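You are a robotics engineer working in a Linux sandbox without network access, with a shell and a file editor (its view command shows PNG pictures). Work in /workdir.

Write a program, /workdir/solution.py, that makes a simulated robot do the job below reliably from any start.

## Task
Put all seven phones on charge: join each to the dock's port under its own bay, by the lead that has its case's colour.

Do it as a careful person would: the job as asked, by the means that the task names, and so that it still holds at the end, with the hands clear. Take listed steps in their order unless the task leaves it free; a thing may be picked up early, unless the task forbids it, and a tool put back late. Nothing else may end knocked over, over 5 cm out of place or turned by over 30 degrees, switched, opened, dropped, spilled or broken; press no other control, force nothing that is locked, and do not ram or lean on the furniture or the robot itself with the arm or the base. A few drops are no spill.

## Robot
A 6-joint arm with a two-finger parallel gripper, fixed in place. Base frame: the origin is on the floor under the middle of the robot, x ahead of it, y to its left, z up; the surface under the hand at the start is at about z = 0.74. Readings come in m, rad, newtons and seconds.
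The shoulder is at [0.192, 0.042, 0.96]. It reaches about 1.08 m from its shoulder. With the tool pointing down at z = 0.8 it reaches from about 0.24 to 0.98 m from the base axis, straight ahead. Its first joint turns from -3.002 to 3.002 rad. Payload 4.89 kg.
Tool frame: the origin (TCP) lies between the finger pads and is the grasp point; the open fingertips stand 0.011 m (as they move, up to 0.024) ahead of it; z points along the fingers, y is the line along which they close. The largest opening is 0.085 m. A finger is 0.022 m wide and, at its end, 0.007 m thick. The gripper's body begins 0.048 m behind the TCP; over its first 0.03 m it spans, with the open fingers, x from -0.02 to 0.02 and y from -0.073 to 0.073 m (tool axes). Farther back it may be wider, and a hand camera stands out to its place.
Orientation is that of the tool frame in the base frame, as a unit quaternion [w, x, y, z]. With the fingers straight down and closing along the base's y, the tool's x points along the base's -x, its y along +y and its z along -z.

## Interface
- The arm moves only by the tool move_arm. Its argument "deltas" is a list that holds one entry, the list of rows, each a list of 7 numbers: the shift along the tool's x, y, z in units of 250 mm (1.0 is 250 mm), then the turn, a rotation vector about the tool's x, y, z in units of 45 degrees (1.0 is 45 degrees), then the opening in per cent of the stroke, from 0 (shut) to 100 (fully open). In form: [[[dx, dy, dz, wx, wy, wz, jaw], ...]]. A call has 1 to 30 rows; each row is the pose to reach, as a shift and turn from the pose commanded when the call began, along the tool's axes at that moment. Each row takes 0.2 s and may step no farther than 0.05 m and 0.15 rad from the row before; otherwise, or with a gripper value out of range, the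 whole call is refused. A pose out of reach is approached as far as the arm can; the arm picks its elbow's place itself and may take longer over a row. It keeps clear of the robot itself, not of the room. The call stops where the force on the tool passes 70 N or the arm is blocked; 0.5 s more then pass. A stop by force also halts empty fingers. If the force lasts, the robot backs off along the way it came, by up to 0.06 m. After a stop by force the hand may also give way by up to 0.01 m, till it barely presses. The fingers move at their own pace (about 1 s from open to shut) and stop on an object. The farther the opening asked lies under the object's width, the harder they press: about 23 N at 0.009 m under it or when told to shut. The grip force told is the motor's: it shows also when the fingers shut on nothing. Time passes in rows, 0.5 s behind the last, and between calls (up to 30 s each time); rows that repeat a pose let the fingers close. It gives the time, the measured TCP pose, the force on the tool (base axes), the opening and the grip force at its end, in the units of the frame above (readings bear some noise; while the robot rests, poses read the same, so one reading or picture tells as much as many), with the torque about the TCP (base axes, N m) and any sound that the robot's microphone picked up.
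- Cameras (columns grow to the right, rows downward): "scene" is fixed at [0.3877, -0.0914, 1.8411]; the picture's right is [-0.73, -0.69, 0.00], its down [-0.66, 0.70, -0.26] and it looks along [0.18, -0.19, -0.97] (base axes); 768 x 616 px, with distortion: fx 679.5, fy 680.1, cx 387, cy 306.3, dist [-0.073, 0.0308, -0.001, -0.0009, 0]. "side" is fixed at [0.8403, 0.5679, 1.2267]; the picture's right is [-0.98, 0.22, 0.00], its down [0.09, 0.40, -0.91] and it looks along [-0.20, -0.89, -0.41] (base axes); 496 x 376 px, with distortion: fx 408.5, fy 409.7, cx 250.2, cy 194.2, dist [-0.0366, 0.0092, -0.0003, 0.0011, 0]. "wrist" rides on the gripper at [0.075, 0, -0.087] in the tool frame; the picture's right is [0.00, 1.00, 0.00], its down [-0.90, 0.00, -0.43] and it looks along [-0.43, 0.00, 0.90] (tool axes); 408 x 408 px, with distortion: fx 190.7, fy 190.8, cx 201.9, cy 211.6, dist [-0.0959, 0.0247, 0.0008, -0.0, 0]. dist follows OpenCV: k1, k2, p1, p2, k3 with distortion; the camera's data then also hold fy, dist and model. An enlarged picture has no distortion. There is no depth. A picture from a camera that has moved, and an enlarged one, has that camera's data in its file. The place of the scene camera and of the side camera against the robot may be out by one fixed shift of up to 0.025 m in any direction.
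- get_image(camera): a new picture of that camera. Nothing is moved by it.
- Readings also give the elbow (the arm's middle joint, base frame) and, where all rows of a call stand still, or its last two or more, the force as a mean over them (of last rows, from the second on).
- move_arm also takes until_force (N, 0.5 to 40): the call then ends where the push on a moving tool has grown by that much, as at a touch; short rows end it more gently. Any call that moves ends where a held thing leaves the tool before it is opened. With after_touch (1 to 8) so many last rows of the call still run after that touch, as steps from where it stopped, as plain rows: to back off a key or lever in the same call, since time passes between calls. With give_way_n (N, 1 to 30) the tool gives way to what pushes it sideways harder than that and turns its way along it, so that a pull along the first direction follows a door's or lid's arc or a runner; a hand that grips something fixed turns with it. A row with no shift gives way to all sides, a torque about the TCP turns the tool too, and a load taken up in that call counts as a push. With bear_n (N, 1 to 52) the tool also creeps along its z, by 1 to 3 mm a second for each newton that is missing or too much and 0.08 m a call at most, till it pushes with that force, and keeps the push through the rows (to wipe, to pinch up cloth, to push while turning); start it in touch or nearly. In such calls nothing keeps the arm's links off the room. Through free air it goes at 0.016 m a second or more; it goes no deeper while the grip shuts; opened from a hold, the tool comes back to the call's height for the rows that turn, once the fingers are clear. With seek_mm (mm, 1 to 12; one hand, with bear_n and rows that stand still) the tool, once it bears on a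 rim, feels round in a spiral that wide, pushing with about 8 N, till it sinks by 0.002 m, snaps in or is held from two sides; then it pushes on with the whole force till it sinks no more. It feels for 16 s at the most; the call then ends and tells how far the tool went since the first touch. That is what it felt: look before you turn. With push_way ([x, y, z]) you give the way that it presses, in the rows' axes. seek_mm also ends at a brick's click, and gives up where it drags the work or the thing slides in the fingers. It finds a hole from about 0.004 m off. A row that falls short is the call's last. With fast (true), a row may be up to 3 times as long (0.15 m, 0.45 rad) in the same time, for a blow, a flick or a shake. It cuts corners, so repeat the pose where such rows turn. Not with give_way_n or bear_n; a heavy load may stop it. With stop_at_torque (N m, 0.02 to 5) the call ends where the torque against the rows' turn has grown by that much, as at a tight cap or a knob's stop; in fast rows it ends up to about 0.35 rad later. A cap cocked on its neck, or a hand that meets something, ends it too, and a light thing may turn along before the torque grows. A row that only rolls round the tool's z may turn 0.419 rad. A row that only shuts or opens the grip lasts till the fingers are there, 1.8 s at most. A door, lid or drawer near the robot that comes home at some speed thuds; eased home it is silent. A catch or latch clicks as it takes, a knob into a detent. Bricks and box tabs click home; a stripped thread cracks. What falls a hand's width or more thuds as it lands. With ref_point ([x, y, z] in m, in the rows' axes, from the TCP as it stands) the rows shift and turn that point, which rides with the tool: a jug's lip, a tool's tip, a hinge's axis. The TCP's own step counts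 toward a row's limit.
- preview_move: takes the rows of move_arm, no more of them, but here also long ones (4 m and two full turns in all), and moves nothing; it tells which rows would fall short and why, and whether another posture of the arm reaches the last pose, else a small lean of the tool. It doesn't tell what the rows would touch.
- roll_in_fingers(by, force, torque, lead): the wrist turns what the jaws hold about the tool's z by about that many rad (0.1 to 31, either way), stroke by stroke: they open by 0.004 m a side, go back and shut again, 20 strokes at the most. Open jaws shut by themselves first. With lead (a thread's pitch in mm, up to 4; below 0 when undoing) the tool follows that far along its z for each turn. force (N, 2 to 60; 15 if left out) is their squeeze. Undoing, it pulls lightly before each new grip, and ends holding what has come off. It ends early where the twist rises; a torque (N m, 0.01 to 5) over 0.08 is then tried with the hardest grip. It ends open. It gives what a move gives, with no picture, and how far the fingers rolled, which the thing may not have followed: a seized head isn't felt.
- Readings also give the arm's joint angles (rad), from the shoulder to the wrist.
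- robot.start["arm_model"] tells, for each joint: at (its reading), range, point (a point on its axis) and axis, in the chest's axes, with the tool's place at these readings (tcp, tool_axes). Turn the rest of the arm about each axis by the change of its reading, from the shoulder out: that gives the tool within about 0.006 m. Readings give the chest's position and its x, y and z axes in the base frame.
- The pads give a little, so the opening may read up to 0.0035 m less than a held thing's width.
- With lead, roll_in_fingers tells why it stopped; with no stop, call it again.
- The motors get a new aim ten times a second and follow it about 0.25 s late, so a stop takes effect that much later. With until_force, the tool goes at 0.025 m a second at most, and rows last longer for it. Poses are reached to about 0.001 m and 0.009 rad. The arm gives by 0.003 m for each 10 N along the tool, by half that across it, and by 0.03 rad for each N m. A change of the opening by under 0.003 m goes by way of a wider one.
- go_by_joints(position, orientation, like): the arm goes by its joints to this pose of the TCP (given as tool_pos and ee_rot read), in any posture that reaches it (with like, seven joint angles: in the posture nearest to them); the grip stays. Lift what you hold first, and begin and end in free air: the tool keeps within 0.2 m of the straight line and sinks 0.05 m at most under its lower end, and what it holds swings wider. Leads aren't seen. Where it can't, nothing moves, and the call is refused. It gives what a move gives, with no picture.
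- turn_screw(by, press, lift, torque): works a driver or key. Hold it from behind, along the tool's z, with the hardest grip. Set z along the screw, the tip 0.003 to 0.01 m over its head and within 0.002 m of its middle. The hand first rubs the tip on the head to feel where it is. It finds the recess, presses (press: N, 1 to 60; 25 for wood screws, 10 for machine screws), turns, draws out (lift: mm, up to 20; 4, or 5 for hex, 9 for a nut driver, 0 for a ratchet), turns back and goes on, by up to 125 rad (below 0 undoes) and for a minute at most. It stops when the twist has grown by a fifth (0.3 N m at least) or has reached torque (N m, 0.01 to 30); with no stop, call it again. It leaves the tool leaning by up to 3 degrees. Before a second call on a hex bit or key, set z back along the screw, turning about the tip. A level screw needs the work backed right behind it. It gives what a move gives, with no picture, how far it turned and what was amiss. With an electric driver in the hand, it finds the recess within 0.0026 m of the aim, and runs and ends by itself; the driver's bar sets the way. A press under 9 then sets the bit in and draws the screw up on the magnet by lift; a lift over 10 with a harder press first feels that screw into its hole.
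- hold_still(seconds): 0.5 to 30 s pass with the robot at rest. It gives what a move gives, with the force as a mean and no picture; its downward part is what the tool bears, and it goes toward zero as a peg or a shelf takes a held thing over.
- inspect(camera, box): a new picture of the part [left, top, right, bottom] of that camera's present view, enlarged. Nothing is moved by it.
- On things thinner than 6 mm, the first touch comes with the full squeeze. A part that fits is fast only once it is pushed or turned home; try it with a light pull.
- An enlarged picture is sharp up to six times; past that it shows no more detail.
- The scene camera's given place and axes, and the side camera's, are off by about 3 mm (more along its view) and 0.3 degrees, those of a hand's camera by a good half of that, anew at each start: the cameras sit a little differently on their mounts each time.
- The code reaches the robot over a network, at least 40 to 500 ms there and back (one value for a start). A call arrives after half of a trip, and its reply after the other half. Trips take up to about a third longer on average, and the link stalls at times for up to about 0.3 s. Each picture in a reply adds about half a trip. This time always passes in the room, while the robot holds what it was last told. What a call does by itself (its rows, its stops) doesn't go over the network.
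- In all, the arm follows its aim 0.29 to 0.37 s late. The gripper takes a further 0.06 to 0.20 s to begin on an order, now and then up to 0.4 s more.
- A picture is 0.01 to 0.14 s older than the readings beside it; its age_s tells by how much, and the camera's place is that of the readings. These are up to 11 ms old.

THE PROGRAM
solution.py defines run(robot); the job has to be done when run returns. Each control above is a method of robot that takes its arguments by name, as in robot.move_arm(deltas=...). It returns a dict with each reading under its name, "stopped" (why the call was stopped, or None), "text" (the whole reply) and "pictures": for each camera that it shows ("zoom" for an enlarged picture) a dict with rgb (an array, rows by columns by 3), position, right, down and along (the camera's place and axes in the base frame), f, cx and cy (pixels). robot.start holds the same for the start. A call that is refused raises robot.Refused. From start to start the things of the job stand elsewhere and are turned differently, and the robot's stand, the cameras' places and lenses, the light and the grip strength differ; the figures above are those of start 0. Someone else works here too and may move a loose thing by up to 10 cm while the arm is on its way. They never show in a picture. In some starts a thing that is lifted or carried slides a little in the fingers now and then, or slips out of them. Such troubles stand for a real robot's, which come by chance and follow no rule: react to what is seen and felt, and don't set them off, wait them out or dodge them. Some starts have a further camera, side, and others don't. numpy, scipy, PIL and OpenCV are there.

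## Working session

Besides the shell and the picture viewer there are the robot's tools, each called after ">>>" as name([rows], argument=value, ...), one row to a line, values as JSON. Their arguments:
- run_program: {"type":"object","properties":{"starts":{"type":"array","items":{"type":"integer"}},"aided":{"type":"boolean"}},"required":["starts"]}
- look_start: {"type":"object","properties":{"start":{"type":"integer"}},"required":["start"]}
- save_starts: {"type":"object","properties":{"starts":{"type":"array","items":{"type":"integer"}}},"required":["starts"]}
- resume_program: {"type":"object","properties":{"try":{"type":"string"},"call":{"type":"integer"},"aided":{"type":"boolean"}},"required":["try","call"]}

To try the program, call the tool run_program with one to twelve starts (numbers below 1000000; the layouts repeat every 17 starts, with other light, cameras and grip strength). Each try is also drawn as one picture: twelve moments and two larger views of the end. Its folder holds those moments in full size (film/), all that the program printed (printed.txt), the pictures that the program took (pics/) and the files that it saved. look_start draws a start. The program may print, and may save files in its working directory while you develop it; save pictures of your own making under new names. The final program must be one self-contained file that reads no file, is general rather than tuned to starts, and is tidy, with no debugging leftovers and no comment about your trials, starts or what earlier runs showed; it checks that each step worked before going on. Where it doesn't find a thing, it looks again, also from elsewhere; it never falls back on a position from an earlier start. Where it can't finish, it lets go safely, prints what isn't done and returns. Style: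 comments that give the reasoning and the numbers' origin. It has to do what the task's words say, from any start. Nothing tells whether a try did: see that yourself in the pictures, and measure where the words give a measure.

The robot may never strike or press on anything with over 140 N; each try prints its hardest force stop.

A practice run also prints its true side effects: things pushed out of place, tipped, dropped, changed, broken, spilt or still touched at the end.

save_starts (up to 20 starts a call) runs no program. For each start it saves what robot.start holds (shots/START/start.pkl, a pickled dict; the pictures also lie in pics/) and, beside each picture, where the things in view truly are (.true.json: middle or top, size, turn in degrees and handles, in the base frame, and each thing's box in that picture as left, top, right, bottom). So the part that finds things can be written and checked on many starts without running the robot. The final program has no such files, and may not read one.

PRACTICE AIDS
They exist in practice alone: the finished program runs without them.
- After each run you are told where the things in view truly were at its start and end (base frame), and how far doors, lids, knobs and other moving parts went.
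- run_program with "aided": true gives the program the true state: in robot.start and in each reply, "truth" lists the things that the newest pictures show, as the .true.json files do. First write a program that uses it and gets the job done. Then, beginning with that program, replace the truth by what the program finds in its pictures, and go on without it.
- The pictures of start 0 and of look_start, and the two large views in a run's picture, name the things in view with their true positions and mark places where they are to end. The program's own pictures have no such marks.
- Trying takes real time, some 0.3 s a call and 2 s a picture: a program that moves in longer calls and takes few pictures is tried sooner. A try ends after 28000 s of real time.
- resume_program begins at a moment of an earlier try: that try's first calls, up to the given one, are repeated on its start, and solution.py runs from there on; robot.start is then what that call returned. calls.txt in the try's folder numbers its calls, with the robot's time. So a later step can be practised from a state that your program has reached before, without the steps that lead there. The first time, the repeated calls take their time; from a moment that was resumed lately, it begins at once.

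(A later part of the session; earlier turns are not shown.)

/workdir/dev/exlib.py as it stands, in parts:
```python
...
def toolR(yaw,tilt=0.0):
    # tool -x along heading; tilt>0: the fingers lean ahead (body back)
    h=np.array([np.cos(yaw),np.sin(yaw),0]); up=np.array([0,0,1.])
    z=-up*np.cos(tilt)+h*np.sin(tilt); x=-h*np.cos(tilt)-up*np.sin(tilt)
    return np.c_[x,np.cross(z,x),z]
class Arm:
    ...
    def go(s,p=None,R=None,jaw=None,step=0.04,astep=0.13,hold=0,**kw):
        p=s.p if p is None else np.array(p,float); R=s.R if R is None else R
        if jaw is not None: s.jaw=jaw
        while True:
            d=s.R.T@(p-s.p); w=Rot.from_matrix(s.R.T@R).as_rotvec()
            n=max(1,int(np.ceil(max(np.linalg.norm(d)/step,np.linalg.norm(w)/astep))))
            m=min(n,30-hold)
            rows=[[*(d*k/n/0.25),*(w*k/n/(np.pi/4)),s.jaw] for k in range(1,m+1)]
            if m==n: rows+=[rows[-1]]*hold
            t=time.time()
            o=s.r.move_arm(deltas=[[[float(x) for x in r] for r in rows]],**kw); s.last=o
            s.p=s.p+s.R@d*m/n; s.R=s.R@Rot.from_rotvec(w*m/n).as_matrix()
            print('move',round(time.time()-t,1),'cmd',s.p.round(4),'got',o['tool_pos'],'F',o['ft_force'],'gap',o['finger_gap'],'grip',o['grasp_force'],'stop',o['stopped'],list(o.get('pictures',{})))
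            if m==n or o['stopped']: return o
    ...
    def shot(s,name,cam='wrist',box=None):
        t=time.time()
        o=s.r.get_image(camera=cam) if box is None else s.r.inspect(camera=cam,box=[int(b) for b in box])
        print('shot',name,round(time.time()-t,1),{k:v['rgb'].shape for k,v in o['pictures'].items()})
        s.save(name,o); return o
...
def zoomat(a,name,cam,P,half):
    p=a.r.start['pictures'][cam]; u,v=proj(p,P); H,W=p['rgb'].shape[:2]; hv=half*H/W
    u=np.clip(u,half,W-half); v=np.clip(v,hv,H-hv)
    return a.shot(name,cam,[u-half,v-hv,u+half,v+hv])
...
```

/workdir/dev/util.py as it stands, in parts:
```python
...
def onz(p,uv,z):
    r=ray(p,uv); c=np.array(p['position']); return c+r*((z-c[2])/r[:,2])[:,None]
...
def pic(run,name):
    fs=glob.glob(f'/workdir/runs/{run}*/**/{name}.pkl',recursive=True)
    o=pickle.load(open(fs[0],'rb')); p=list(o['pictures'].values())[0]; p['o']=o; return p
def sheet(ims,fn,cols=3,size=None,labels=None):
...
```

View /workdir/v/s.png

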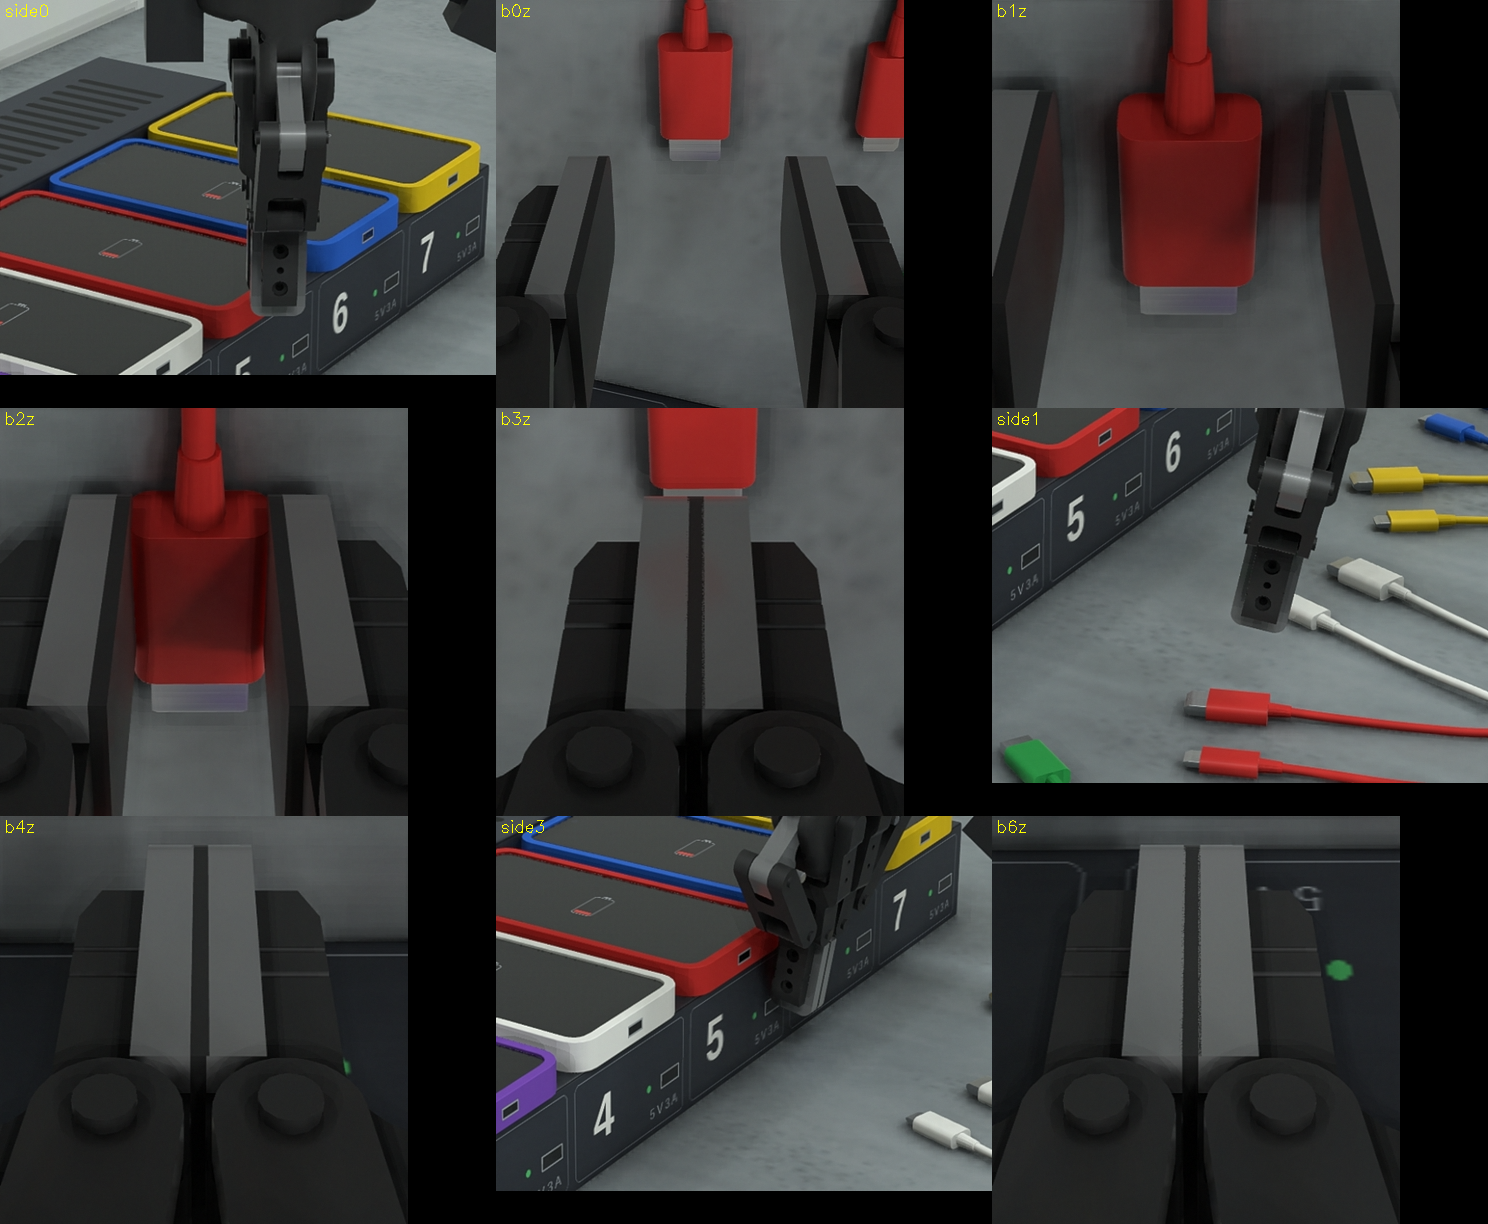

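```bash
cd /workdir; sed -i "s/print('move',round(time.time()-t,1),'cmd',s.p.round(4),'got',o\['tool_pos'\],/print('move',round(time.time()-t,1),'t',o['clock'],'cmd',s.p.round(4),'err',((o['tool_pos']-s.p)*1000).round(1),'rerr',(Rot.from_matrix(quatR(o['ee_rot'])@s.R.T).as_rotvec()*1000).round(0),/" dev/exlib.py; cat dev/exlib.py > solution.py; cat >> solution.py <<'EOF'
def run(robot):
    a=Arm(robot)
    yaw=-np.pi/4; n=np.array([np.cos(yaw),np.sin(yaw),0]); l=np.array([-n[1],n[0],0])
    up=np.array([0,0,1.])
    port4=np.array([0.6462,-0.3359,0.7648]); port=port4-0.0897*l
    spot=port4-0.04*n; spot[2]=0
    a.go(spot+0.9*up,toolR(yaw,0),jaw=19)
    rng=np.random.default_rng(0)
    for name,kw in [('plain',{}),('slow',dict(step=0.002)),('until',dict(until_force=20)),('hold8',dict(hold=8))]:
        print(name)
        for k in range(5):
            a.go(spot+0.85*up+rng.uniform(-.012,.012,3),**kw)
    print('tiny')
    for d in (n,-n,l,-l,up,-up):
        for k in range(5): a.go(a.p+0.0004*d)
        print()
    o=robot.hold_still(seconds=5); print(o['tool_pos']-a.p)
    for nm,c,py,T in [('red',[0.587,-0.228,0.744],-23,0),('white',[0.498,-0.324,0.744],-60,10),('green',[0.675,-0.203,0.744],-76,5),('whites',[0.536,-0.302,0.743],-60,0),('greens',[0.717,-0.192,0.743],-76,10)]:
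        print(nm)
        py=np.radians(py); h=np.array([np.cos(py),np.sin(py),0]); T=np.radians(T); R=toolR(py,T)
        g=np.array(c)-0.0075*h-h*0.0238*np.sin(T); g[2]=0.77
        a.go(g+0.03*up,R,jaw=30,hold=3)
        a.go(g)
        o=a.go(g-0.012*up,step=0.002,until_force=3); a.p[2]=o['tool_pos'][2]
        a.go(a.p+0.0008*up)
        a.go(jaw=0,hold=4)
        a.shot(nm+'0',box=[168,215,236,283])
        a.go(a.p+0.04*up,step=0.01,hold=2)
        a.shot(nm+'1',box=[168,215,236,283])
        zoomat(a,nm+'2','side',a.p-0.01*up,42)
        a.go(a.p-0.039*up,step=0.01)
        a.go(jaw=30,hold=2)
        a.go(a.p+0.04*up)
EOF
```

```text
(no output)
```

>>> run_program(starts=[0])

```text
start 0: the program ran to its end; ended at 176 s after 112 calls; force stops 0; side effects: none; picture: runs/005_start0/film.png
truly, at the start (base frame, m): green charging lead middle [0.671, -0.1, 0.742]; green wide plug middle [0.675, -0.203, 0.744], turned -166.0 degrees; green small plug middle [0.717, -0.192, 0.743], turned -166.0 degrees; orange charging lead middle [0.709, 0.063, 0.743]; orange wide plug middle [0.736, -0.037, 0.744], turned -152.0 degrees; orange small plug middle [0.776, -0.017, 0.743], turned -152.0 degrees; purple charging lead middle [0.73, -0.04, 0.742]; purple wide plug middle [0.79, -0.125, 0.744], turned -132.0 degrees; purple small plug middle [0.82, -0.092, 0.743], turned -132.0 degrees; white charging lead middle [0.467, -0.225, 0.743]; white wide plug middle [0.498, -0.324, 0.744], turned -150.0 degrees; white small plug middle [0.536, -0.302, 0.743], turned -150.0 degrees; red charging lead middle [0.502, -0.169, 0.743]; red wide plug middle [0.587, -0.228, 0.744], turned -113.0 degrees; red small plug middle [0.604, -0.188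, 0.743], turned -113.0 degrees; blue charging lead middle [0.331, -0.397, 0.744]
truly, at the end (base frame, m): green charging lead middle [0.674, -0.099, 0.742]; green wide plug middle [0.675, -0.203, 0.744], turned -166.0 degrees; green small plug middle [0.717, -0.192, 0.743], turned -167.0 degrees; orange charging lead middle [0.709, 0.063, 0.743]; orange wide plug middle [0.736, -0.037, 0.744], turned -152.0 degrees; orange small plug middle [0.776, -0.017, 0.743], turned -152.0 degrees; purple charging lead middle [0.73, -0.04, 0.742]; purple wide plug middle [0.79, -0.125, 0.744], turned -132.0 degrees; purple small plug middle [0.82, -0.092, 0.743], turned -132.0 degrees; white charging lead middle [0.467, -0.226, 0.743]; white wide plug middle [0.497, -0.325, 0.744], turned -149.0 degrees; white small plug middle [0.535, -0.303, 0.743], turned -150.0 degrees; red charging lead middle [0.503, -0.168, 0.743]; red wide plug middle [0.587, -0.228, 0.744], turned -113.0 degrees; red small plug middle [0.604, -0.188, 0.743], turned -113.0 degrees; blue charging lead middle [0.331, -0.397, 0.744]
t []
move 0.9 t 146.4 cmd [ 0.5322 -0.2955  0.7645] err [ 0.2 -0.2  0.4] rerr [-0. -0.  2.] F [-0.1, 0.6, 0.4] gap 0.0251 grip 0.1 stop None []
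move 2.2 t 148.8 cmd [ 0.5322 -0.2955  0.7645] err [ 0.2 -0.3  0.4] rerr [-1. -2.  2.] F [0.0, 1.0, -0.5] gap 0.0125 grip 22.6 stop None []
shot whites0 1.6 {'zoom': (408, 408, 3)}
move 4.1 t 151.6 cmd [ 0.5322 -0.2955  0.8045] err [-0.  -0.8  1. ] rerr [-0. -0.  2.] F [-0.4, -0.1, 0.7] gap 0.0125 grip 22.6 stop None []
shot whites1 1.3 {'zoom': (408, 408, 3)}
shot whites2 1.2 {'zoom': (375, 496, 3)}
move 3.5 t 154.2 cmd [ 0.5322 -0.2955  0.7655] err [-0.7 -1.5 -0.2] rerr [-1. -2.  2.] F [-0.5, -0.8, 0.3] gap 0.0125 grip 23.1 stop None []
move 1.7 t 156.2 cmd [ 0.5322 -0.2955  0.7655] err [-0.7 -1.5 -0.2] rerr [-0. -0.  2.] F [0.1, 0.1, 0.2] gap 0.0256 grip 0.1 stop None []
move 1.0 t 157.6 cmd [ 0.5322 -0.2955  0.8055] err [ 0.3 -0.2  0.8] rerr [-1. -2.  2.] F [0.2, -0.4, -0.9] gap 0.0256 grip 0.1 stop None []
greens
move 2.1 t 160.4 cmd [ 0.7142 -0.1807  0.8   ] err [-1.1 -1.1  0.1] rerr [ 1. -1. -1.] F [-0.5, 0.3, 0.8] gap 0.0256 grip 0.1 stop None []
move 0.7 t 161.5 cmd [ 0.7142 -0.1807  0.77  ] err [ 0.3 -1.4 -0.3] rerr [ 1. -1. -1.] F [-0.1, 0.3, -0.8] gap 0.0256 grip 0.1 stop None []
move 1.0 t 163.3 cmd [ 0.7142 -0.1807  0.758 ] err [ 0.4 -0.2  7.3] rerr [ 1. -1. -1.] F [-0.1, 0.3, 0.2] gap 0.0256 grip 0.0 stop stopped in row 5: the force on the tool changed by as much as was asked; the commanded pose now lies on the row's line, as far along as the tool got []
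move 0.7 t 164.5 cmd [ 0.7142 -0.1807  0.7661] err [ 0.3 -0.4  0.2] rerr [ 1. -1. -1.] F [0.6, -0.4, -0.5] gap 0.0256 grip 0.0 stop None []
move 1.8 t 166.9 cmd [ 0.7142 -0.1807  0.7661] err [ 0.3 -0.4  0.3] rerr [ 1. -1. -1.] F [0.4, 0.7, -0.3] gap 0.0123 grip 23.0 stop None []
shot greens0 1.6 {'zoom': (408, 408, 3)}
move 3.4 t 169.7 cmd [ 0.7142 -0.1807  0.8061] err [ 0.3 -0.5  0.7] rerr [ 1. -1. -1.] F [1.4, 0.1, -0.6] gap 0.0123 grip 22.4 stop None []
shot greens1 1.3 {'zoom': (408, 408, 3)}
shot greens2 1.2 {'zoom': (375, 496, 3)}
move 2.4 t 172.4 cmd [ 0.7142 -0.1807  0.7671] err [-0.1 -1.2  1.2] rerr [ 1. -1. -1.] F [-0.8, -0.1, 0.2] gap 0.0123 grip 22.4 stop None []
move 1.7 t 174.4 cmd [ 0.7142 -0.1807  0.7671] err [-0.1 -1.2  1.1] rerr [ 1. -1. -1.] F [0.4, 0.3, -0.1] gap 0.0252 grip 0.1 stop None []
move 0.8 t 175.7 cmd [ 0.7142 -0.1807  0.8071] err [-0.5 -1.2 -0.4] rerr [ 1. -1. -1.] F [-0.7, -0.2, -0.4] gap 0.0257 grip 0.0 stop None []
```

```bash
cd /workdir; cut -c1-150 runs/005_start0/printed.txt | grep -v shot;  python3 -c "
import sys; sys.path.insert(0,'dev')
from util import *
N=[a+b for a in ['red','white','green','whites','greens'] for b in '012']
sheet([pic('005',n)['rgb'] for n in N],'s',3,labels=N)
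"
```

```text
move 1.4 t 2.7 cmd [ 0.6179 -0.3076  0.9   ] err [ 1.4 -0.8  1.3] rerr [ 3.  1. -0.] F [0.0, 0.2, 0.1] gap 0.0164 grip 0.0 stop None []
plain
move 0.7 t 4.1 cmd [ 0.6212 -0.3131  0.839 ] err [ 1.5 -1.7  0.3] rerr [ 4. -2. -0.] F [-0.3, -0.2, 0.3] gap 0.0158 grip 0.0 stop None []
move 0.8 t 5.3 cmd [ 0.6063 -0.3001  0.8599] err [ 0.2 -2.3 -0.4] rerr [ 1. -3. -0.] F [-0.2, 0.2, -0.6] gap 0.0166 grip 0.1 stop None []
move 1.5 t 6.4 cmd [ 0.6205 -0.3021  0.851 ] err [ 0.6 -2.5  1.9] rerr [ 1. -3. -0.] F [0.5, 0.2, 0.5] gap 0.0166 grip 0.0 stop None []
move 0.7 t 7.6 cmd [ 0.6284 -0.3     0.8381] err [ 0.8 -1.   0.8] rerr [ 1. -3. -0.] F [0.0, -0.9, -0.4] gap 0.0166 grip 0.1 stop None []
move 0.7 t 8.8 cmd [ 0.6265 -0.3188  0.8555] err [-1.3 -1.4  0.2] rerr [ 1. -3. -0.] F [-0.1, 0.5, 0.3] gap 0.0166 grip 0.0 stop None []
slow
move 2.0 t 12.6 cmd [ 0.6101 -0.2989  0.851 ] err [-0.1 -0.5 -0.9] rerr [ 1. -3. -0.] F [-0.9, -0.1, 0.2] gap 0.0166 grip 0.0 stop None []
move 2.1 t 15.3 cmd [ 0.6131 -0.3095  0.8387] err [-0.4 -0.7 -0.6] rerr [ 1. -3. -0.] F [-0.4, 0.6, 0.8] gap 0.0166 grip 0.0 stop None []
move 1.7 t 18.1 cmd [ 0.6089 -0.3035  0.8535] err [-0.7 -0.7 -0.6] rerr [ 1. -3. -0.] F [-0.4, 0.6, 0.5] gap 0.0166 grip 0.0 stop None []
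move 2.4 t 20.9 cmd [ 0.6207 -0.3104  0.8619] err [-0.2 -0.6 -0.3] rerr [ 1. -3. -0.] F [0.0, 0.5, 0.2] gap 0.0166 grip 0.0 stop None []
move 1.6 t 23.5 cmd [ 0.6295 -0.3032  0.8536] err [-0.4 -0.6 -0.2] rerr [ 1. -3. -0.] F [0.5, 0.0, 0.6] gap 0.0166 grip 0.1 stop None []
until
move 1.6 t 25.1 cmd [ 0.6224 -0.3103  0.8412] err [-0.5  0.6 -0.4] rerr [ 1. -3. -0.] F [0.3, -0.3, -0.1] gap 0.0166 grip 0.1 stop None []
move 0.9 t 26.3 cmd [ 0.6232 -0.307   0.8454] err [-0.9  0.6 -0.6] rerr [ 1. -3. -0.] F [-0.3, 0.3, -0.7] gap 0.0166 grip 0.2 stop None []
move 1.2 t 28.0 cmd [ 0.6176 -0.2983  0.8604] err [-0.6 -0.4 -0.8] rerr [ 1. -3. -0.] F [-0.2, 1.3, -0.5] gap 0.0166 grip 0.0 stop None []
move 1.2 t 29.6 cmd [ 0.6145 -0.3059  0.8457] err [-0.4 -0.5 -0.5] rerr [ 1. -3. -0.] F [0.6, 0.2, -0.4] gap 0.016 grip 0.0 stop None []
move 1.5 t 30.9 cmd [ 0.6202 -0.3115  0.8474] err [-0.2  0.2 -0.3] rerr [ 1. -3. -0.] F [0.1, 0.4, 0.9] gap 0.0164 grip 0.1 stop None []
hold8
move 1.7 t 33.7 cmd [ 0.6273 -0.3142  0.853 ] err [-0.3  0.7  0.4] rerr [ 1. -3. -0.] F [-0.4, 0.0, -0.8] gap 0.0164 grip 0.1 stop None []
move 1.8 t 36.5 cmd [ 0.6079 -0.2996  0.8569] err [ 0.1  0.6 -0.3] rerr [ 1. -3. -0.] F [-0.1, -0.1, -0.7] gap 0.0164 grip 0.0 stop None []
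move 2.0 t 39.3 cmd [ 0.6117 -0.2986  0.8394] err [-0.5  1.1  0.7] rerr [ 1. -3. -0.] F [-0.2, 0.1, -0.4] gap 0.0164 grip 0.1 stop None []
move 1.6 t 42.0 cmd [ 0.614  -0.316   0.8488] err [-0.2  1.2  0.3] rerr [ 1. -3. -0.] F [-0.1, 0.9, -0.3] gap 0.0164 grip 0.0 stop None []
move 2.3 t 44.8 cmd [ 0.625  -0.3141  0.8392] err [-1.   1.2  0.4] rerr [ 1. -3. -0.] F [0.1, 0.0, -0.8] gap 0.0164 grip 0.0 stop None []
tiny
move 0.6 t 46.0 cmd [ 0.6253 -0.3144  0.8392] err [-0.8  0.8  0.6] rerr [ 1. -3. -0.] F [-0.4, -0.8, -0.5] gap 0.0164 grip 0.0 stop None []
move 0.6 t 47.2 cmd [ 0.6256 -0.3146  0.8392] err [-1.1  1.   0.6] rerr [ 1. -3. -0.] F [0.4, 0.5, 0.9] gap 0.0164 grip 0.1 stop None []
move 0.7 t 48.4 cmd [ 0.6259 -0.3149  0.8392] err [-0.4  0.6  0.4] rerr [ 1. -3. -0.] F [0.5, -0.3, -0.2] gap 0.0164 grip 0.0 stop None []
move 1.4 t 49.5 cmd [ 0.6262 -0.3152  0.8392] err [-0.1 -0.1  0.5] rerr [ 1. -3. -0.] F [0.9, 0.7, -0.5] gap 0.0164 grip 0.0 stop None []
move 0.8 t 50.7 cmd [ 0.6264 -0.3155  0.8392] err [-0.3  0.2  0.5] rerr [ 1. -3. -0.] F [0.7, -0.3, -0.6] gap 0.0164 grip 0.0 stop None []

move 0.8 t 51.9 cmd [ 0.6262 -0.3152  0.8392] err [-0.1 -0.1  0.5] rerr [ 1. -3. -0.] F [0.4, -0.9, -0.3] gap 0.0164 grip 0.1 stop None []
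move 0.8 t 53.0 cmd [ 0.6259 -0.3149  0.8392] err [ 0.2 -0.4  0.5] rerr [ 1. -3. -0.] F [0.1, 0.1, 0.1] gap 0.0164 grip 0.1 stop None []
move 0.7 t 54.2 cmd [ 0.6256 -0.3146  0.8392] err [ 0.5 -0.7  0.5] rerr [ 1. -3. -0.] F [-0.1, 0.3, 0.2] gap 0.0164 grip 0.0 stop None []
move 1.5 t 55.4 cmd [ 0.6253 -0.3144  0.8392] err [-0.5 -0.8  0.6] rerr [ 1. -3. -0.] F [-0.3, 0.3, 0.4] gap 0.0164 grip 0.1 stop None []
move 0.7 t 56.6 cmd [ 0.625  -0.3141  0.8392] err [-0.  -0.9  0.5] rerr [ 1. -3. -0.] F [0.5, 0.1, -1.0] gap 0.0164 grip 0.0 stop None []

move 0.6 t 57.7 cmd [ 0.6253 -0.3138  0.8392] err [-0.3 -1.2  0.5] rerr [ 1. -3. -0.] F [0.1, -0.9, -0.2] gap 0.0164 grip 0.1 stop None []
move 0.6 t 58.9 cmd [ 0.6256 -0.3135  0.8392] err [ 0.  -0.5  0.5] rerr [ 1. -3. -0.] F [0.6, -0.6, -0.5] gap 0.0164 grip 0.0 stop None []
move 0.6 t 60.1 cmd [ 0.6259 -0.3132  0.8392] err [-0.3 -0.8  0.5] rerr [ 1. -3. -0.] F [0.1, -0.3, 0.2] gap 0.0164 grip 0.1 stop None []
move 1.4 t 61.3 cmd [ 0.6262 -0.3129  0.8392] err [ 0.2 -0.6  0.4] rerr [ 1. -3. -0.] F [-0.5, -0.6, 0.1] gap 0.0164 grip 0.0 stop None []
move 0.6 t 62.4 cmd [ 0.6264 -0.3127  0.8392] err [-0.  -0.8  0.5] rerr [ 1. -3. -0.] F [0.4, 0.4, -0.4] gap 0.0164 grip 0.1 stop None []

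move 0.6 t 63.6 cmd [ 0.6262 -0.3129  0.8392] err [-0.2 -1.2 -0.3] rerr [ 1. -3. -0.] F [-0.2, 0.3, -0.5] gap 0.0164 grip 0.1 stop None []
move 0.6 t 64.8 cmd [ 0.6259 -0.3132  0.8392] err [ 0.2 -0.8 -0.2] rerr [ 1. -3. -0.] F [0.2, 0.4, -0.2] gap 0.0164 grip 0.0 stop None []
move 0.7 t 66.0 cmd [ 0.6256 -0.3135  0.8392] err [ 0.5 -0.5 -0.2] rerr [ 1. -3. -0.] F [-1.1, 0.6, 0.2] gap 0.0164 grip 0.1 stop None []
move 1.4 t 67.1 cmd [ 0.6253 -0.3138  0.8392] err [ 0.8 -0.2 -0.2] rerr [ 1. -3. -0.] F [-0.2, 0.3, 0.0] gap 0.0164 grip 0.0 stop None []
move 0.7 t 68.3 cmd [ 0.625  -0.3141  0.8392] err [ 0.1 -0.5 -0.2] rerr [ 1. -3. -0.] F [0.1, -0.8, 0.0] gap 0.0164 grip 0.0 stop None []

move 0.7 t 69.5 cmd [ 0.625  -0.3141  0.8396] err [ 0.2 -0.5 -0.6] rerr [ 1. -3. -0.] F [-0.4, -0.9, 0.4] gap 0.0164 grip 0.0 stop None []
move 0.6 t 70.7 cmd [ 0.625  -0.3141  0.84  ] err [ 0.3 -0.6  0.2] rerr [ 1. -3. -0.] F [0.1, -0.7, -0.5] gap 0.0164 grip 0.0 stop None []
move 0.6 t 71.8 cmd [ 0.625  -0.3141  0.8404] err [ 0.3 -0.6 -0.3] rerr [ 1. -3. -0.] F [-0.2, -0.1, 0.8] gap 0.0164 grip 0.0 stop None []
move 1.3 t 73.0 cmd [ 0.625  -0.3141  0.8408] err [ 0.3 -0.6 -0.7] rerr [ 1. -3. -0.] F [0.5, -1.0, -0.1] gap 0.0164 grip 0.1 stop None []
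move 0.7 t 74.2 cmd [ 0.625  -0.3141  0.8412] err [ 0.4 -0.4 -0.1] rerr [ 1. -3. -0.] F [-0.1, 0.4, 0.4] gap 0.0164 grip 0.1 stop None []

move 0.6 t 75.3 cmd [ 0.625  -0.3141  0.8408] err [ 0.4 -0.4  0.2] rerr [ 1. -3. -0.] F [0.3, 0.2, 0.5] gap 0.0164 grip 0.0 stop None []
move 0.7 t 76.5 cmd [ 0.625  -0.3141  0.8404] err [ 0.4 -0.5  0.6] rerr [ 1. -3. -0.] F [0.1, 0.5, 1.0] gap 0.0164 grip 0.0 stop None []
move 0.6 t 77.7 cmd [ 0.625  -0.3141  0.84  ] err [ 0.4 -0.4  1. ] rerr [ 1. -3. -0.] F [0.2, -0.3, 0.0] gap 0.0164 grip 0.1 stop None []
move 1.4 t 78.9 cmd [ 0.625  -0.3141  0.8396] err [ 0.3 -0.5  0.3] rerr [ 1. -3. -0.] F [0.0, 0.5, 0.2] gap 0.0164 grip 0.0 stop None []
move 0.6 t 80.0 cmd [ 0.625  -0.3141  0.8392] err [ 0.2 -0.4 -0.2] rerr [ 1. -3. -0.] F [0.3, 0.0, 0.4] gap 0.0164 grip 0.0 stop None []

[ 0.00017249 -0.00041968 -0.00014851]
red
move 1.9 t 88.0 cmd [ 0.5801 -0.2251  0.8   ] err [ 1.3 -0.6 -0.6] rerr [ 2. -2. -3.] F [0.7, -0.6, 0.6] gap 0.0253 grip 0.0 stop None []
move 0.6 t 89.2 cmd [ 0.5801 -0.2251  0.77  ] err [0.6 0.3 0.3] rerr [ 2. -2. -3.] F [0.3, -1.2, 1.1] gap 0.0253 grip 0.1 stop None []
move 1.0 t 91.1 cmd [ 0.5801 -0.2251  0.758 ] err [ 0.1 -0.3  5.9] rerr [ 2. -2. -3.] F [-0.1, -0.1, -0.5] gap 0.0253 grip 0.0 stop stopped in row 6: 
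move 1.3 t 92.3 cmd [ 0.5801 -0.2251  0.7647] err [ 0.2 -0.3  0. ] rerr [ 2. -2. -3.] F [-0.3, -0.9, 0.0] gap 0.0253 grip 0.1 stop None []
move 1.6 t 94.7 cmd [ 0.5801 -0.2251  0.7647] err [ 0.2 -0.3  0.2] rerr [ 2. -2. -3.] F [0.5, -0.5, 0.0] gap 0.016 grip 23.0 stop None []
move 4.3 t 97.5 cmd [ 0.5801 -0.2251  0.8047] err [-0.1 -0.  -0.7] rerr [ 2. -2. -3.] F [0.0, -0.5, -0.2] gap 0.016 grip 23.0 stop None []
move 2.5 t 100.2 cmd [ 0.5801 -0.2251  0.7657] err [ 0.2 -0.3 -0.3] rerr [ 2. -2. -3.] F [-0.6, -0.4, 0.5] gap 0.016 grip 23.1 stop None []
move 1.4 t 101.9 cmd [ 0.5801 -0.2251  0.7657] err [ 0.2 -0.3 -0.3] rerr [ 2. -2. -3.] F [0.8, -0.1, 0.2] gap 0.0255 grip 0.0 stop None []
move 0.8 t 103.3 cmd [ 0.5801 -0.2251  0.8057] err [ 0.1 -0.3 -0.2] rerr [ 2. -2. -3.] F [-0.8, 0.6, 0.3] gap 0.0255 grip 0.1 stop None []
white
move 2.3 t 106.1 cmd [ 0.4922 -0.3139  0.8   ] err [-0.5  1.4  1.1] rerr [ 1. -2. -2.] F [0.1, 0.5, -0.9] gap 0.0255 grip 0.0 stop None []
move 0.7 t 107.3 cmd [ 0.4922 -0.3139  0.77  ] err [-0.2  1.4  0. ] rerr [ 1. -2. -2.] F [0.1, -0.7, 0.1] gap 0.0255 grip 0.1 stop None []
move 1.2 t 109.1 cmd [ 0.4922 -0.3139  0.758 ] err [0.5 0.1 7.6] rerr [ 1. -2. -2.] F [-0.1, 0.0, 0.1] gap 0.0255 grip 0.0 stop stopped in row 5: the 
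move 1.3 t 110.3 cmd [ 0.4922 -0.3139  0.7664] err [-0.6  0.3 -0.2] rerr [ 1. -2. -2.] F [-0.4, -0.2, 0.2] gap 0.0255 grip 0.0 stop None []
move 1.7 t 112.7 cmd [ 0.4922 -0.3139  0.7664] err [-0.5  0.4 -0.2] rerr [ 1. -2. -2.] F [-0.1, -0.9, 0.6] gap 0.016 grip 22.9 stop None []
move 3.7 t 115.5 cmd [ 0.4922 -0.3139  0.8064] err [0.1 0.3 0. ] rerr [ 1. -2. -2.] F [-0.7, 0.2, -1.0] gap 0.016 grip 22.8 stop None []
move 2.7 t 118.2 cmd [ 0.4922 -0.3139  0.7674] err [-0.9 -0.4  0.9] rerr [ 1. -2. -2.] F [0.3, -0.1, -0.2] gap 0.016 grip 23.1 stop None []
move 1.4 t 119.9 cmd [ 0.4922 -0.3139  0.7674] err [-1.  -0.5  0.7] rerr [-0. -3. -2.] F [0.6, 0.6, 1.0] gap 0.025 grip 0.1 stop None []
move 0.8 t 121.3 cmd [ 0.4922 -0.3139  0.8074] err [-0.3 -1.5  0.5] rerr [-0. -3. -2.] F [-0.7, 0.2, -0.4] gap 0.025 grip 0.0 stop None []
green
move 1.3 t 124.1 cmd [ 0.6727 -0.1937  0.8   ] err [ 2.  -1.1 -1.5] rerr [-0.  4.  2.] F [0.8, 0.5, 0.1] gap 0.025 grip 0.1 stop None []
move 1.4 t 125.3 cmd [ 0.6727 -0.1937  0.77  ] err [ 0.6 -2.3  0.9] rerr [-0.  4.  2.] F [0.0, 0.0, 0.6] gap 0.025 grip 0.1 stop None []
move 1.3 t 127.2 cmd [ 0.6727 -0.1937  0.758 ] err [-0.2 -0.4  6.8] rerr [-0.  4.  2.] F [-0.2, 0.4, 0.6] gap 0.025 grip 0.0 stop stopped in row 6: th
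move 0.7 t 128.4 cmd [ 0.6727 -0.1937  0.7656] err [-0.1 -0.5 -0.1] rerr [-0.  4.  2.] F [0.3, 0.6, 0.6] gap 0.025 grip 0.0 stop None []
move 1.7 t 130.8 cmd [ 0.6727 -0.1937  0.7656] err [-0.1 -0.6  0.1] rerr [-0.  4.  2.] F [0.0, 0.2, 0.5] gap 0.016 grip 22.5 stop None []
move 3.2 t 133.6 cmd [ 0.6727 -0.1937  0.8056] err [-0.3 -0.7 -0.9] rerr [-0.  4.  2.] F [0.7, 0.3, -0.1] gap 0.016 grip 22.9 stop None []
move 2.9 t 136.2 cmd [ 0.6727 -0.1937  0.7666] err [-0.2 -0.4 -0.7] rerr [-0.  4.  2.] F [-0.4, 0.4, 3.4] gap 0.016 grip 22.6 stop None []
move 1.6 t 138.2 cmd [ 0.6727 -0.1937  0.7666] err [-0.1 -0.2 -1.9] rerr [-0.  4.  2.] F [0.2, -0.3, 0.3] gap 0.0251 grip 0.2 stop None []
move 0.8 t 139.6 cmd [ 0.6727 -0.1937  0.8066] err [-1.3  0.1 -3. ] rerr [-0.  4.  2.] F [-0.2, 0.0, 0.9] gap 0.0251 grip 0.1 stop None []
whites
move 2.0 t 142.2 cmd [ 0.5322 -0.2955  0.8   ] err [0.9 0.  0.4] rerr [-1. -2.  2.] F [0.2, 0.5, -0.4] gap 0.0251 grip 0.1 stop None []
move 0.9 t 143.3 cmd [ 0.5322 -0.2955  0.77  ] err [-0.8  0.7 -0.3] rerr [-0. -0.  2.] F [0.4, 0.0, 0.4] gap 0.0251 grip 0.1 stop None []
move 1.2 t 145.2 cmd [ 0.5322 -0.2955  0.758 ] err [ 0.2 -0.1  5.7] rerr [-0. -0.  2.] F [0.7, -0.1, 0.8] gap 0.0251 grip 0.0 stop stopped in row 5: t
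move 0.9 t 146.4 cmd [ 0.5322 -0.2955  0.7645] err [ 0.2 -0.2  0.4] rerr [-0. -0.  2.] F [-0.1, 0.6, 0.4] gap 0.0251 grip 0.1 stop None []
move 2.2 t 148.8 cmd [ 0.5322 -0.2955  0.7645] err [ 0.2 -0.3  0.4] rerr [-1. -2.  2.] F [0.0, 1.0, -0.5] gap 0.0125 grip 22.6 stop None []
move 4.1 t 151.6 cmd [ 0.5322 -0.2955  0.8045] err [-0.  -0.8  1. ] rerr [-0. -0.  2.] F [-0.4, -0.1, 0.7] gap 0.0125 grip 22.6 stop None []
move 3.5 t 154.2 cmd [ 0.5322 -0.2955  0.7655] err [-0.7 -1.5 -0.2] rerr [-1. -2.  2.] F [-0.5, -0.8, 0.3] gap 0.0125 grip 23.1 stop None []
move 1.7 t 156.2 cmd [ 0.5322 -0.2955  0.7655] err [-0.7 -1.5 -0.2] rerr [-0. -0.  2.] F [0.1, 0.1, 0.2] gap 0.0256 grip 0.1 stop None []
move 1.0 t 157.6 cmd [ 0.5322 -0.2955  0.8055] err [ 0.3 -0.2  0.8] rerr [-1. -2.  2.] F [0.2, -0.4, -0.9] gap 0.0256 grip 0.1 stop None []
greens
move 2.1 t 160.4 cmd [ 0.7142 -0.1807  0.8   ] err [-1.1 -1.1  0.1] rerr [ 1. -1. -1.] F [-0.5, 0.3, 0.8] gap 0.0256 grip 0.1 stop None []
move 0.7 t 161.5 cmd [ 0.7142 -0.1807  0.77  ] err [ 0.3 -1.4 -0.3] rerr [ 1. -1. -1.] F [-0.1, 0.3, -0.8] gap 0.0256 grip 0.1 stop None []
move 1.0 t 163.3 cmd [ 0.7142 -0.1807  0.758 ] err [ 0.4 -0.2  7.3] rerr [ 1. -1. -1.] F [-0.1, 0.3, 0.2] gap 0.0256 grip 0.0 stop stopped in row 5: t
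move 0.7 t 164.5 cmd [ 0.7142 -0.1807  0.7661] err [ 0.3 -0.4  0.2] rerr [ 1. -1. -1.] F [0.6, -0.4, -0.5] gap 0.0256 grip 0.0 stop None []
move 1.8 t 166.9 cmd [ 0.7142 -0.1807  0.7661] err [ 0.3 -0.4  0.3] rerr [ 1. -1. -1.] F [0.4, 0.7, -0.3] gap 0.0123 grip 23.0 stop None []
move 3.4 t 169.7 cmd [ 0.7142 -0.1807  0.8061] err [ 0.3 -0.5  0.7] rerr [ 1. -1. -1.] F [1.4, 0.1, -0.6] gap 0.0123 grip 22.4 stop None []
move 2.4 t 172.4 cmd [ 0.7142 -0.1807  0.7671] err [-0.1 -1.2  1.2] rerr [ 1. -1. -1.] F [-0.8, -0.1, 0.2] gap 0.0123 grip 22.4 stop None []
move 1.7 t 174.4 cmd [ 0.7142 -0.1807  0.7671] err [-0.1 -1.2  1.1] rerr [ 1. -1. -1.] F [0.4, 0.3, -0.1] gap 0.0252 grip 0.1 stop None []
move 0.8 t 175.7 cmd [ 0.7142 -0.1807  0.8071] err [-0.5 -1.2 -0.4] rerr [ 1. -1. -1.] F [-0.7, -0.2, -0.4] gap 0.0257 grip 0.0 stop None []
```

View /workdir/v/s.png

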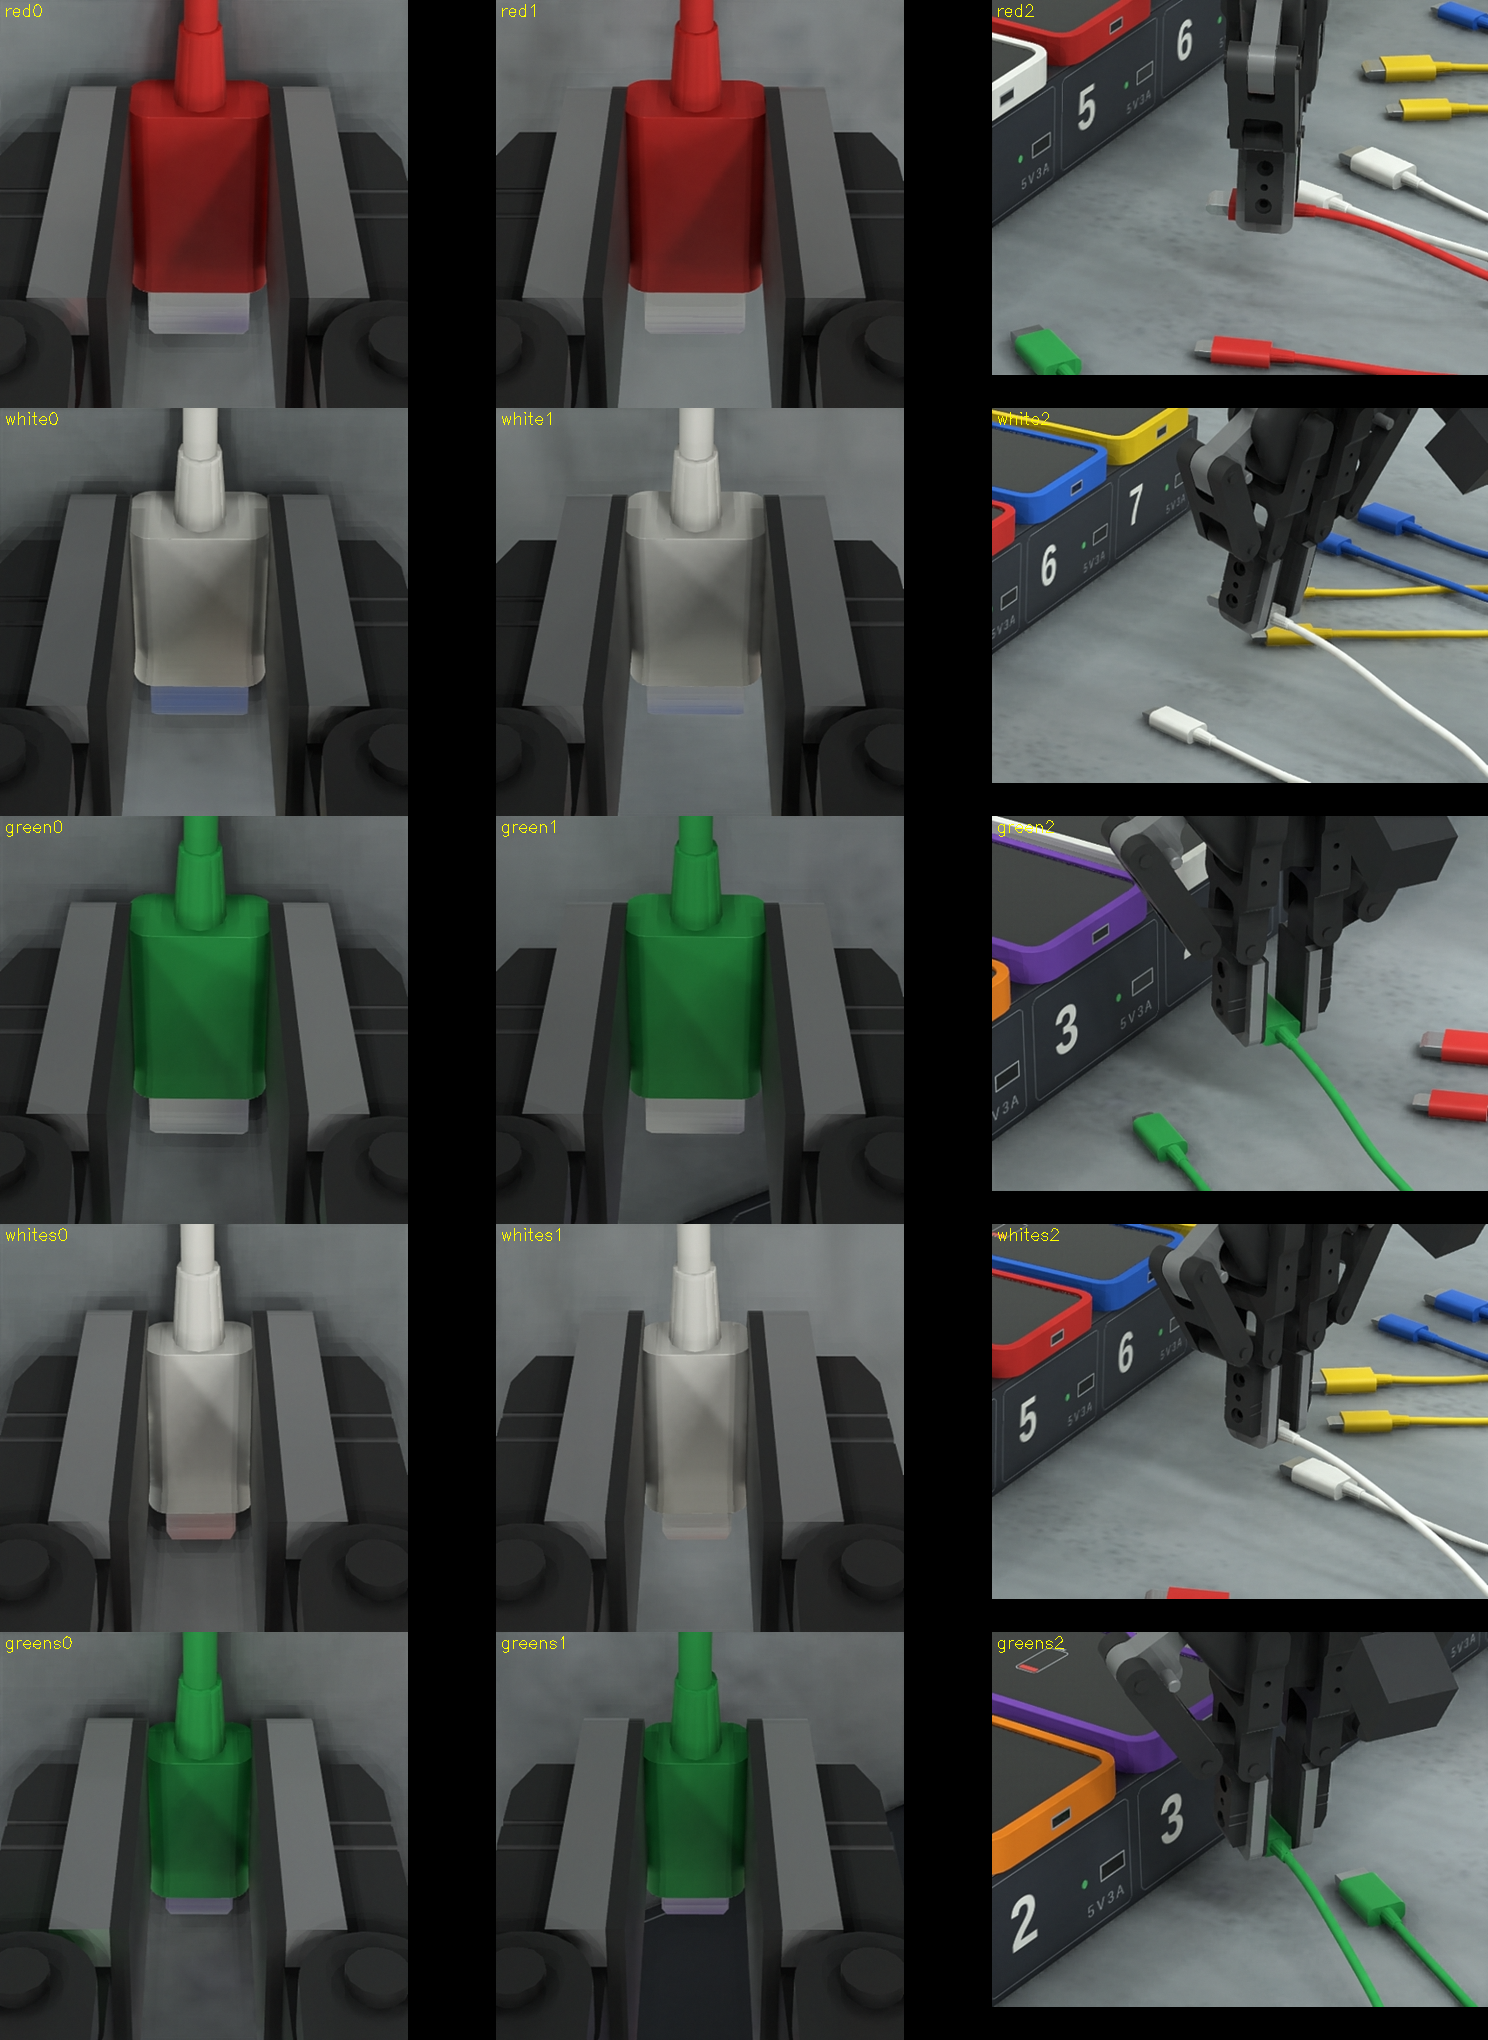

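```bash
cd /workdir; python3 -c "
import sys; sys.path.insert(0,'dev')
from util import *
np.set_printoptions(precision=2,suppress=True)
def f(n,off,pts,c,py):
    p=pic('005',n); py=np.radians(py); h=np.array([np.cos(py),np.sin(py),0]); l=np.array([-h[1],h[0],0])
    for nm,uv,z in pts:
        X=onz(p,np.array(uv)-off,z)[0]-c; print(n,nm,np.array([X@h,X@l])*1000)
f('red0',(0,0),[('rear top',(200,117),.748),('rear bot',(200,81),.740),('front top',(200,293),.748),('tip',(200,333),.74625),('tipL',(149,325),.74625),('tipR',(249,325),.74625),('relief',(200,20),.742)],[0.587,-0.228,0.744],-23)
f('white0',(0,408),[('rear top',(200,539),.748),('rear bot',(200,492),.740),('front top',(200,686),.748),('tip',(200,714),.74625)],[0.498,-0.324,0.744],-60)
f('whites0',(0,1224),[('rear top',(200,1354),.747),('rear bot',(200,1322),.740),('front top',(200,1513),.747),('tip',(200,1539),.74475),('tipL',(166,1530),.74475),('tipR',(235,1530),.74475)],[0.536,-0.302,0.743],-60)
f('greens0',(0,1632),[('rear top',(200,1763),.747),('rear bot',(200,1724),.740),('front top',(200,1897),.747),('tip',(200,1914),.74475)],[0.717,-0.192,0.743],-76)
"
cat >> dev/exlib.py <<'EOF'
def grab(a,c,py,T,back=0.0075):
    up=np.array([0,0,1.])
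    py=np.radians(py); h=np.array([np.cos(py),np.sin(py),0]); T=np.radians(T); R=toolR(py,T)
    g=np.array(c)-back*h-h*0.0238*np.sin(T); g[2]=0.772
    a.go(g+0.03*up,R,jaw=30)
    a.go(g)
    o=a.go(g-0.014*up,step=0.002,until_force=3); a.p[2]=o['tool_pos'][2]
    a.go(a.p+0.0008*up)
    o=a.go(jaw=0,hold=4)
    return h,R,np.array(o['tool_pos'])
def extra(o): return [x for x in o['text'].split('\n') if x.split(':')[0] not in ('clock','tool_pos','ee_rot','ft_force','finger_gap','grasp_force','joint angles','elbow','chest position','chest axes',"joints allow a turn about the tool's z of")]
EOF
cat dev/exlib.py > solution.py; cat >> solution.py <<'EOF'
def run(robot):
    a=Arm(robot)
    yaw=-np.pi/4; n=np.array([np.cos(yaw),np.sin(yaw),0]); l=np.array([-n[1],n[0],0])
    up=np.array([0,0,1.])
    port4=np.array([0.6462,-0.3359,0.7640]); port=port4-0.0897*l
    a.go(port4-0.1*n+0.12*up,toolR(yaw,0),jaw=30)
    c=np.array([0.587,-0.228,0.744])
    h,R,p=grab(a,c,-23,5,back=0.009)
    rel=R.T@(c+0.0165*h-p); rel[1]=0; print('rel',rel)
    a.go(a.p+0.04*up,step=0.015)
    R=toolR(yaw,np.radians(5)); tgt=port-R@rel
    a.go(tgt-0.03*n+0.02*up,R,step=0.025)
    a.go(tgt-0.012*n)
    a.go(tgt-0.004*n,until_force=5)
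    a.shot('c0',box=[168,225,236,293])
    zoomat(a,'c0s','side',port,42)
    for k in range(9):
        o=a.go(a.p+0.002*n,hold=2)
        d=np.array(o['tool_pos'])-tgt
        print(k,'pos',np.round(np.array([d@n,d@l,d[2]])*1000,1),'Fn',round(np.dot(o['ft_force'],n),1),extra(o))
        if k in(2,4): a.shot(f'c1{k}',box=[168,225,236,293])
        if np.dot(o['ft_force'],n)<-20: break
    a.shot('c2',box=[168,225,236,293])
    zoomat(a,'c2s','side',port,42)
    a.go(jaw=36,hold=4)
    a.shot('c3',box=[168,225,236,293])
    a.go(a.p-0.01*n+0.06*up)
    a.shot('c4'); a.shot('c4s','scene')
    a.go(a.p+0.15*up)
EOF
```

```text
red0 rear top [-15.5   -0.47]
red0 rear bot [-15.31  -0.48]
red0 front top [ 9.14 -0.6 ]
red0 tip [16.99 -0.64]
red0 tipL [15.67 -6.9 ]
red0 tipR [15.73  5.38]
red0 relief [-24.34  -0.43]
white0 rear top [-14.85  -0.03]
white0 rear bot [-14.77  -0.04]
white0 front top [ 9.77 -0.11]
white0 tip [17.34 -0.13]
whites0 rear top [-13.39  -0.09]
whites0 rear bot [-13.23  -0.11]
whites0 front top [ 9.14 -0.09]
whites0 tip [15.19 -0.09]
whites0 tipL [13.77 -4.28]
whites0 tipR [13.75  4.22]
greens0 rear top [-12.87   0.63]
greens0 rear bot [-12.53   0.62]
greens0 front top [9.57 0.57]
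greens0 tip [15.48  0.55]
```

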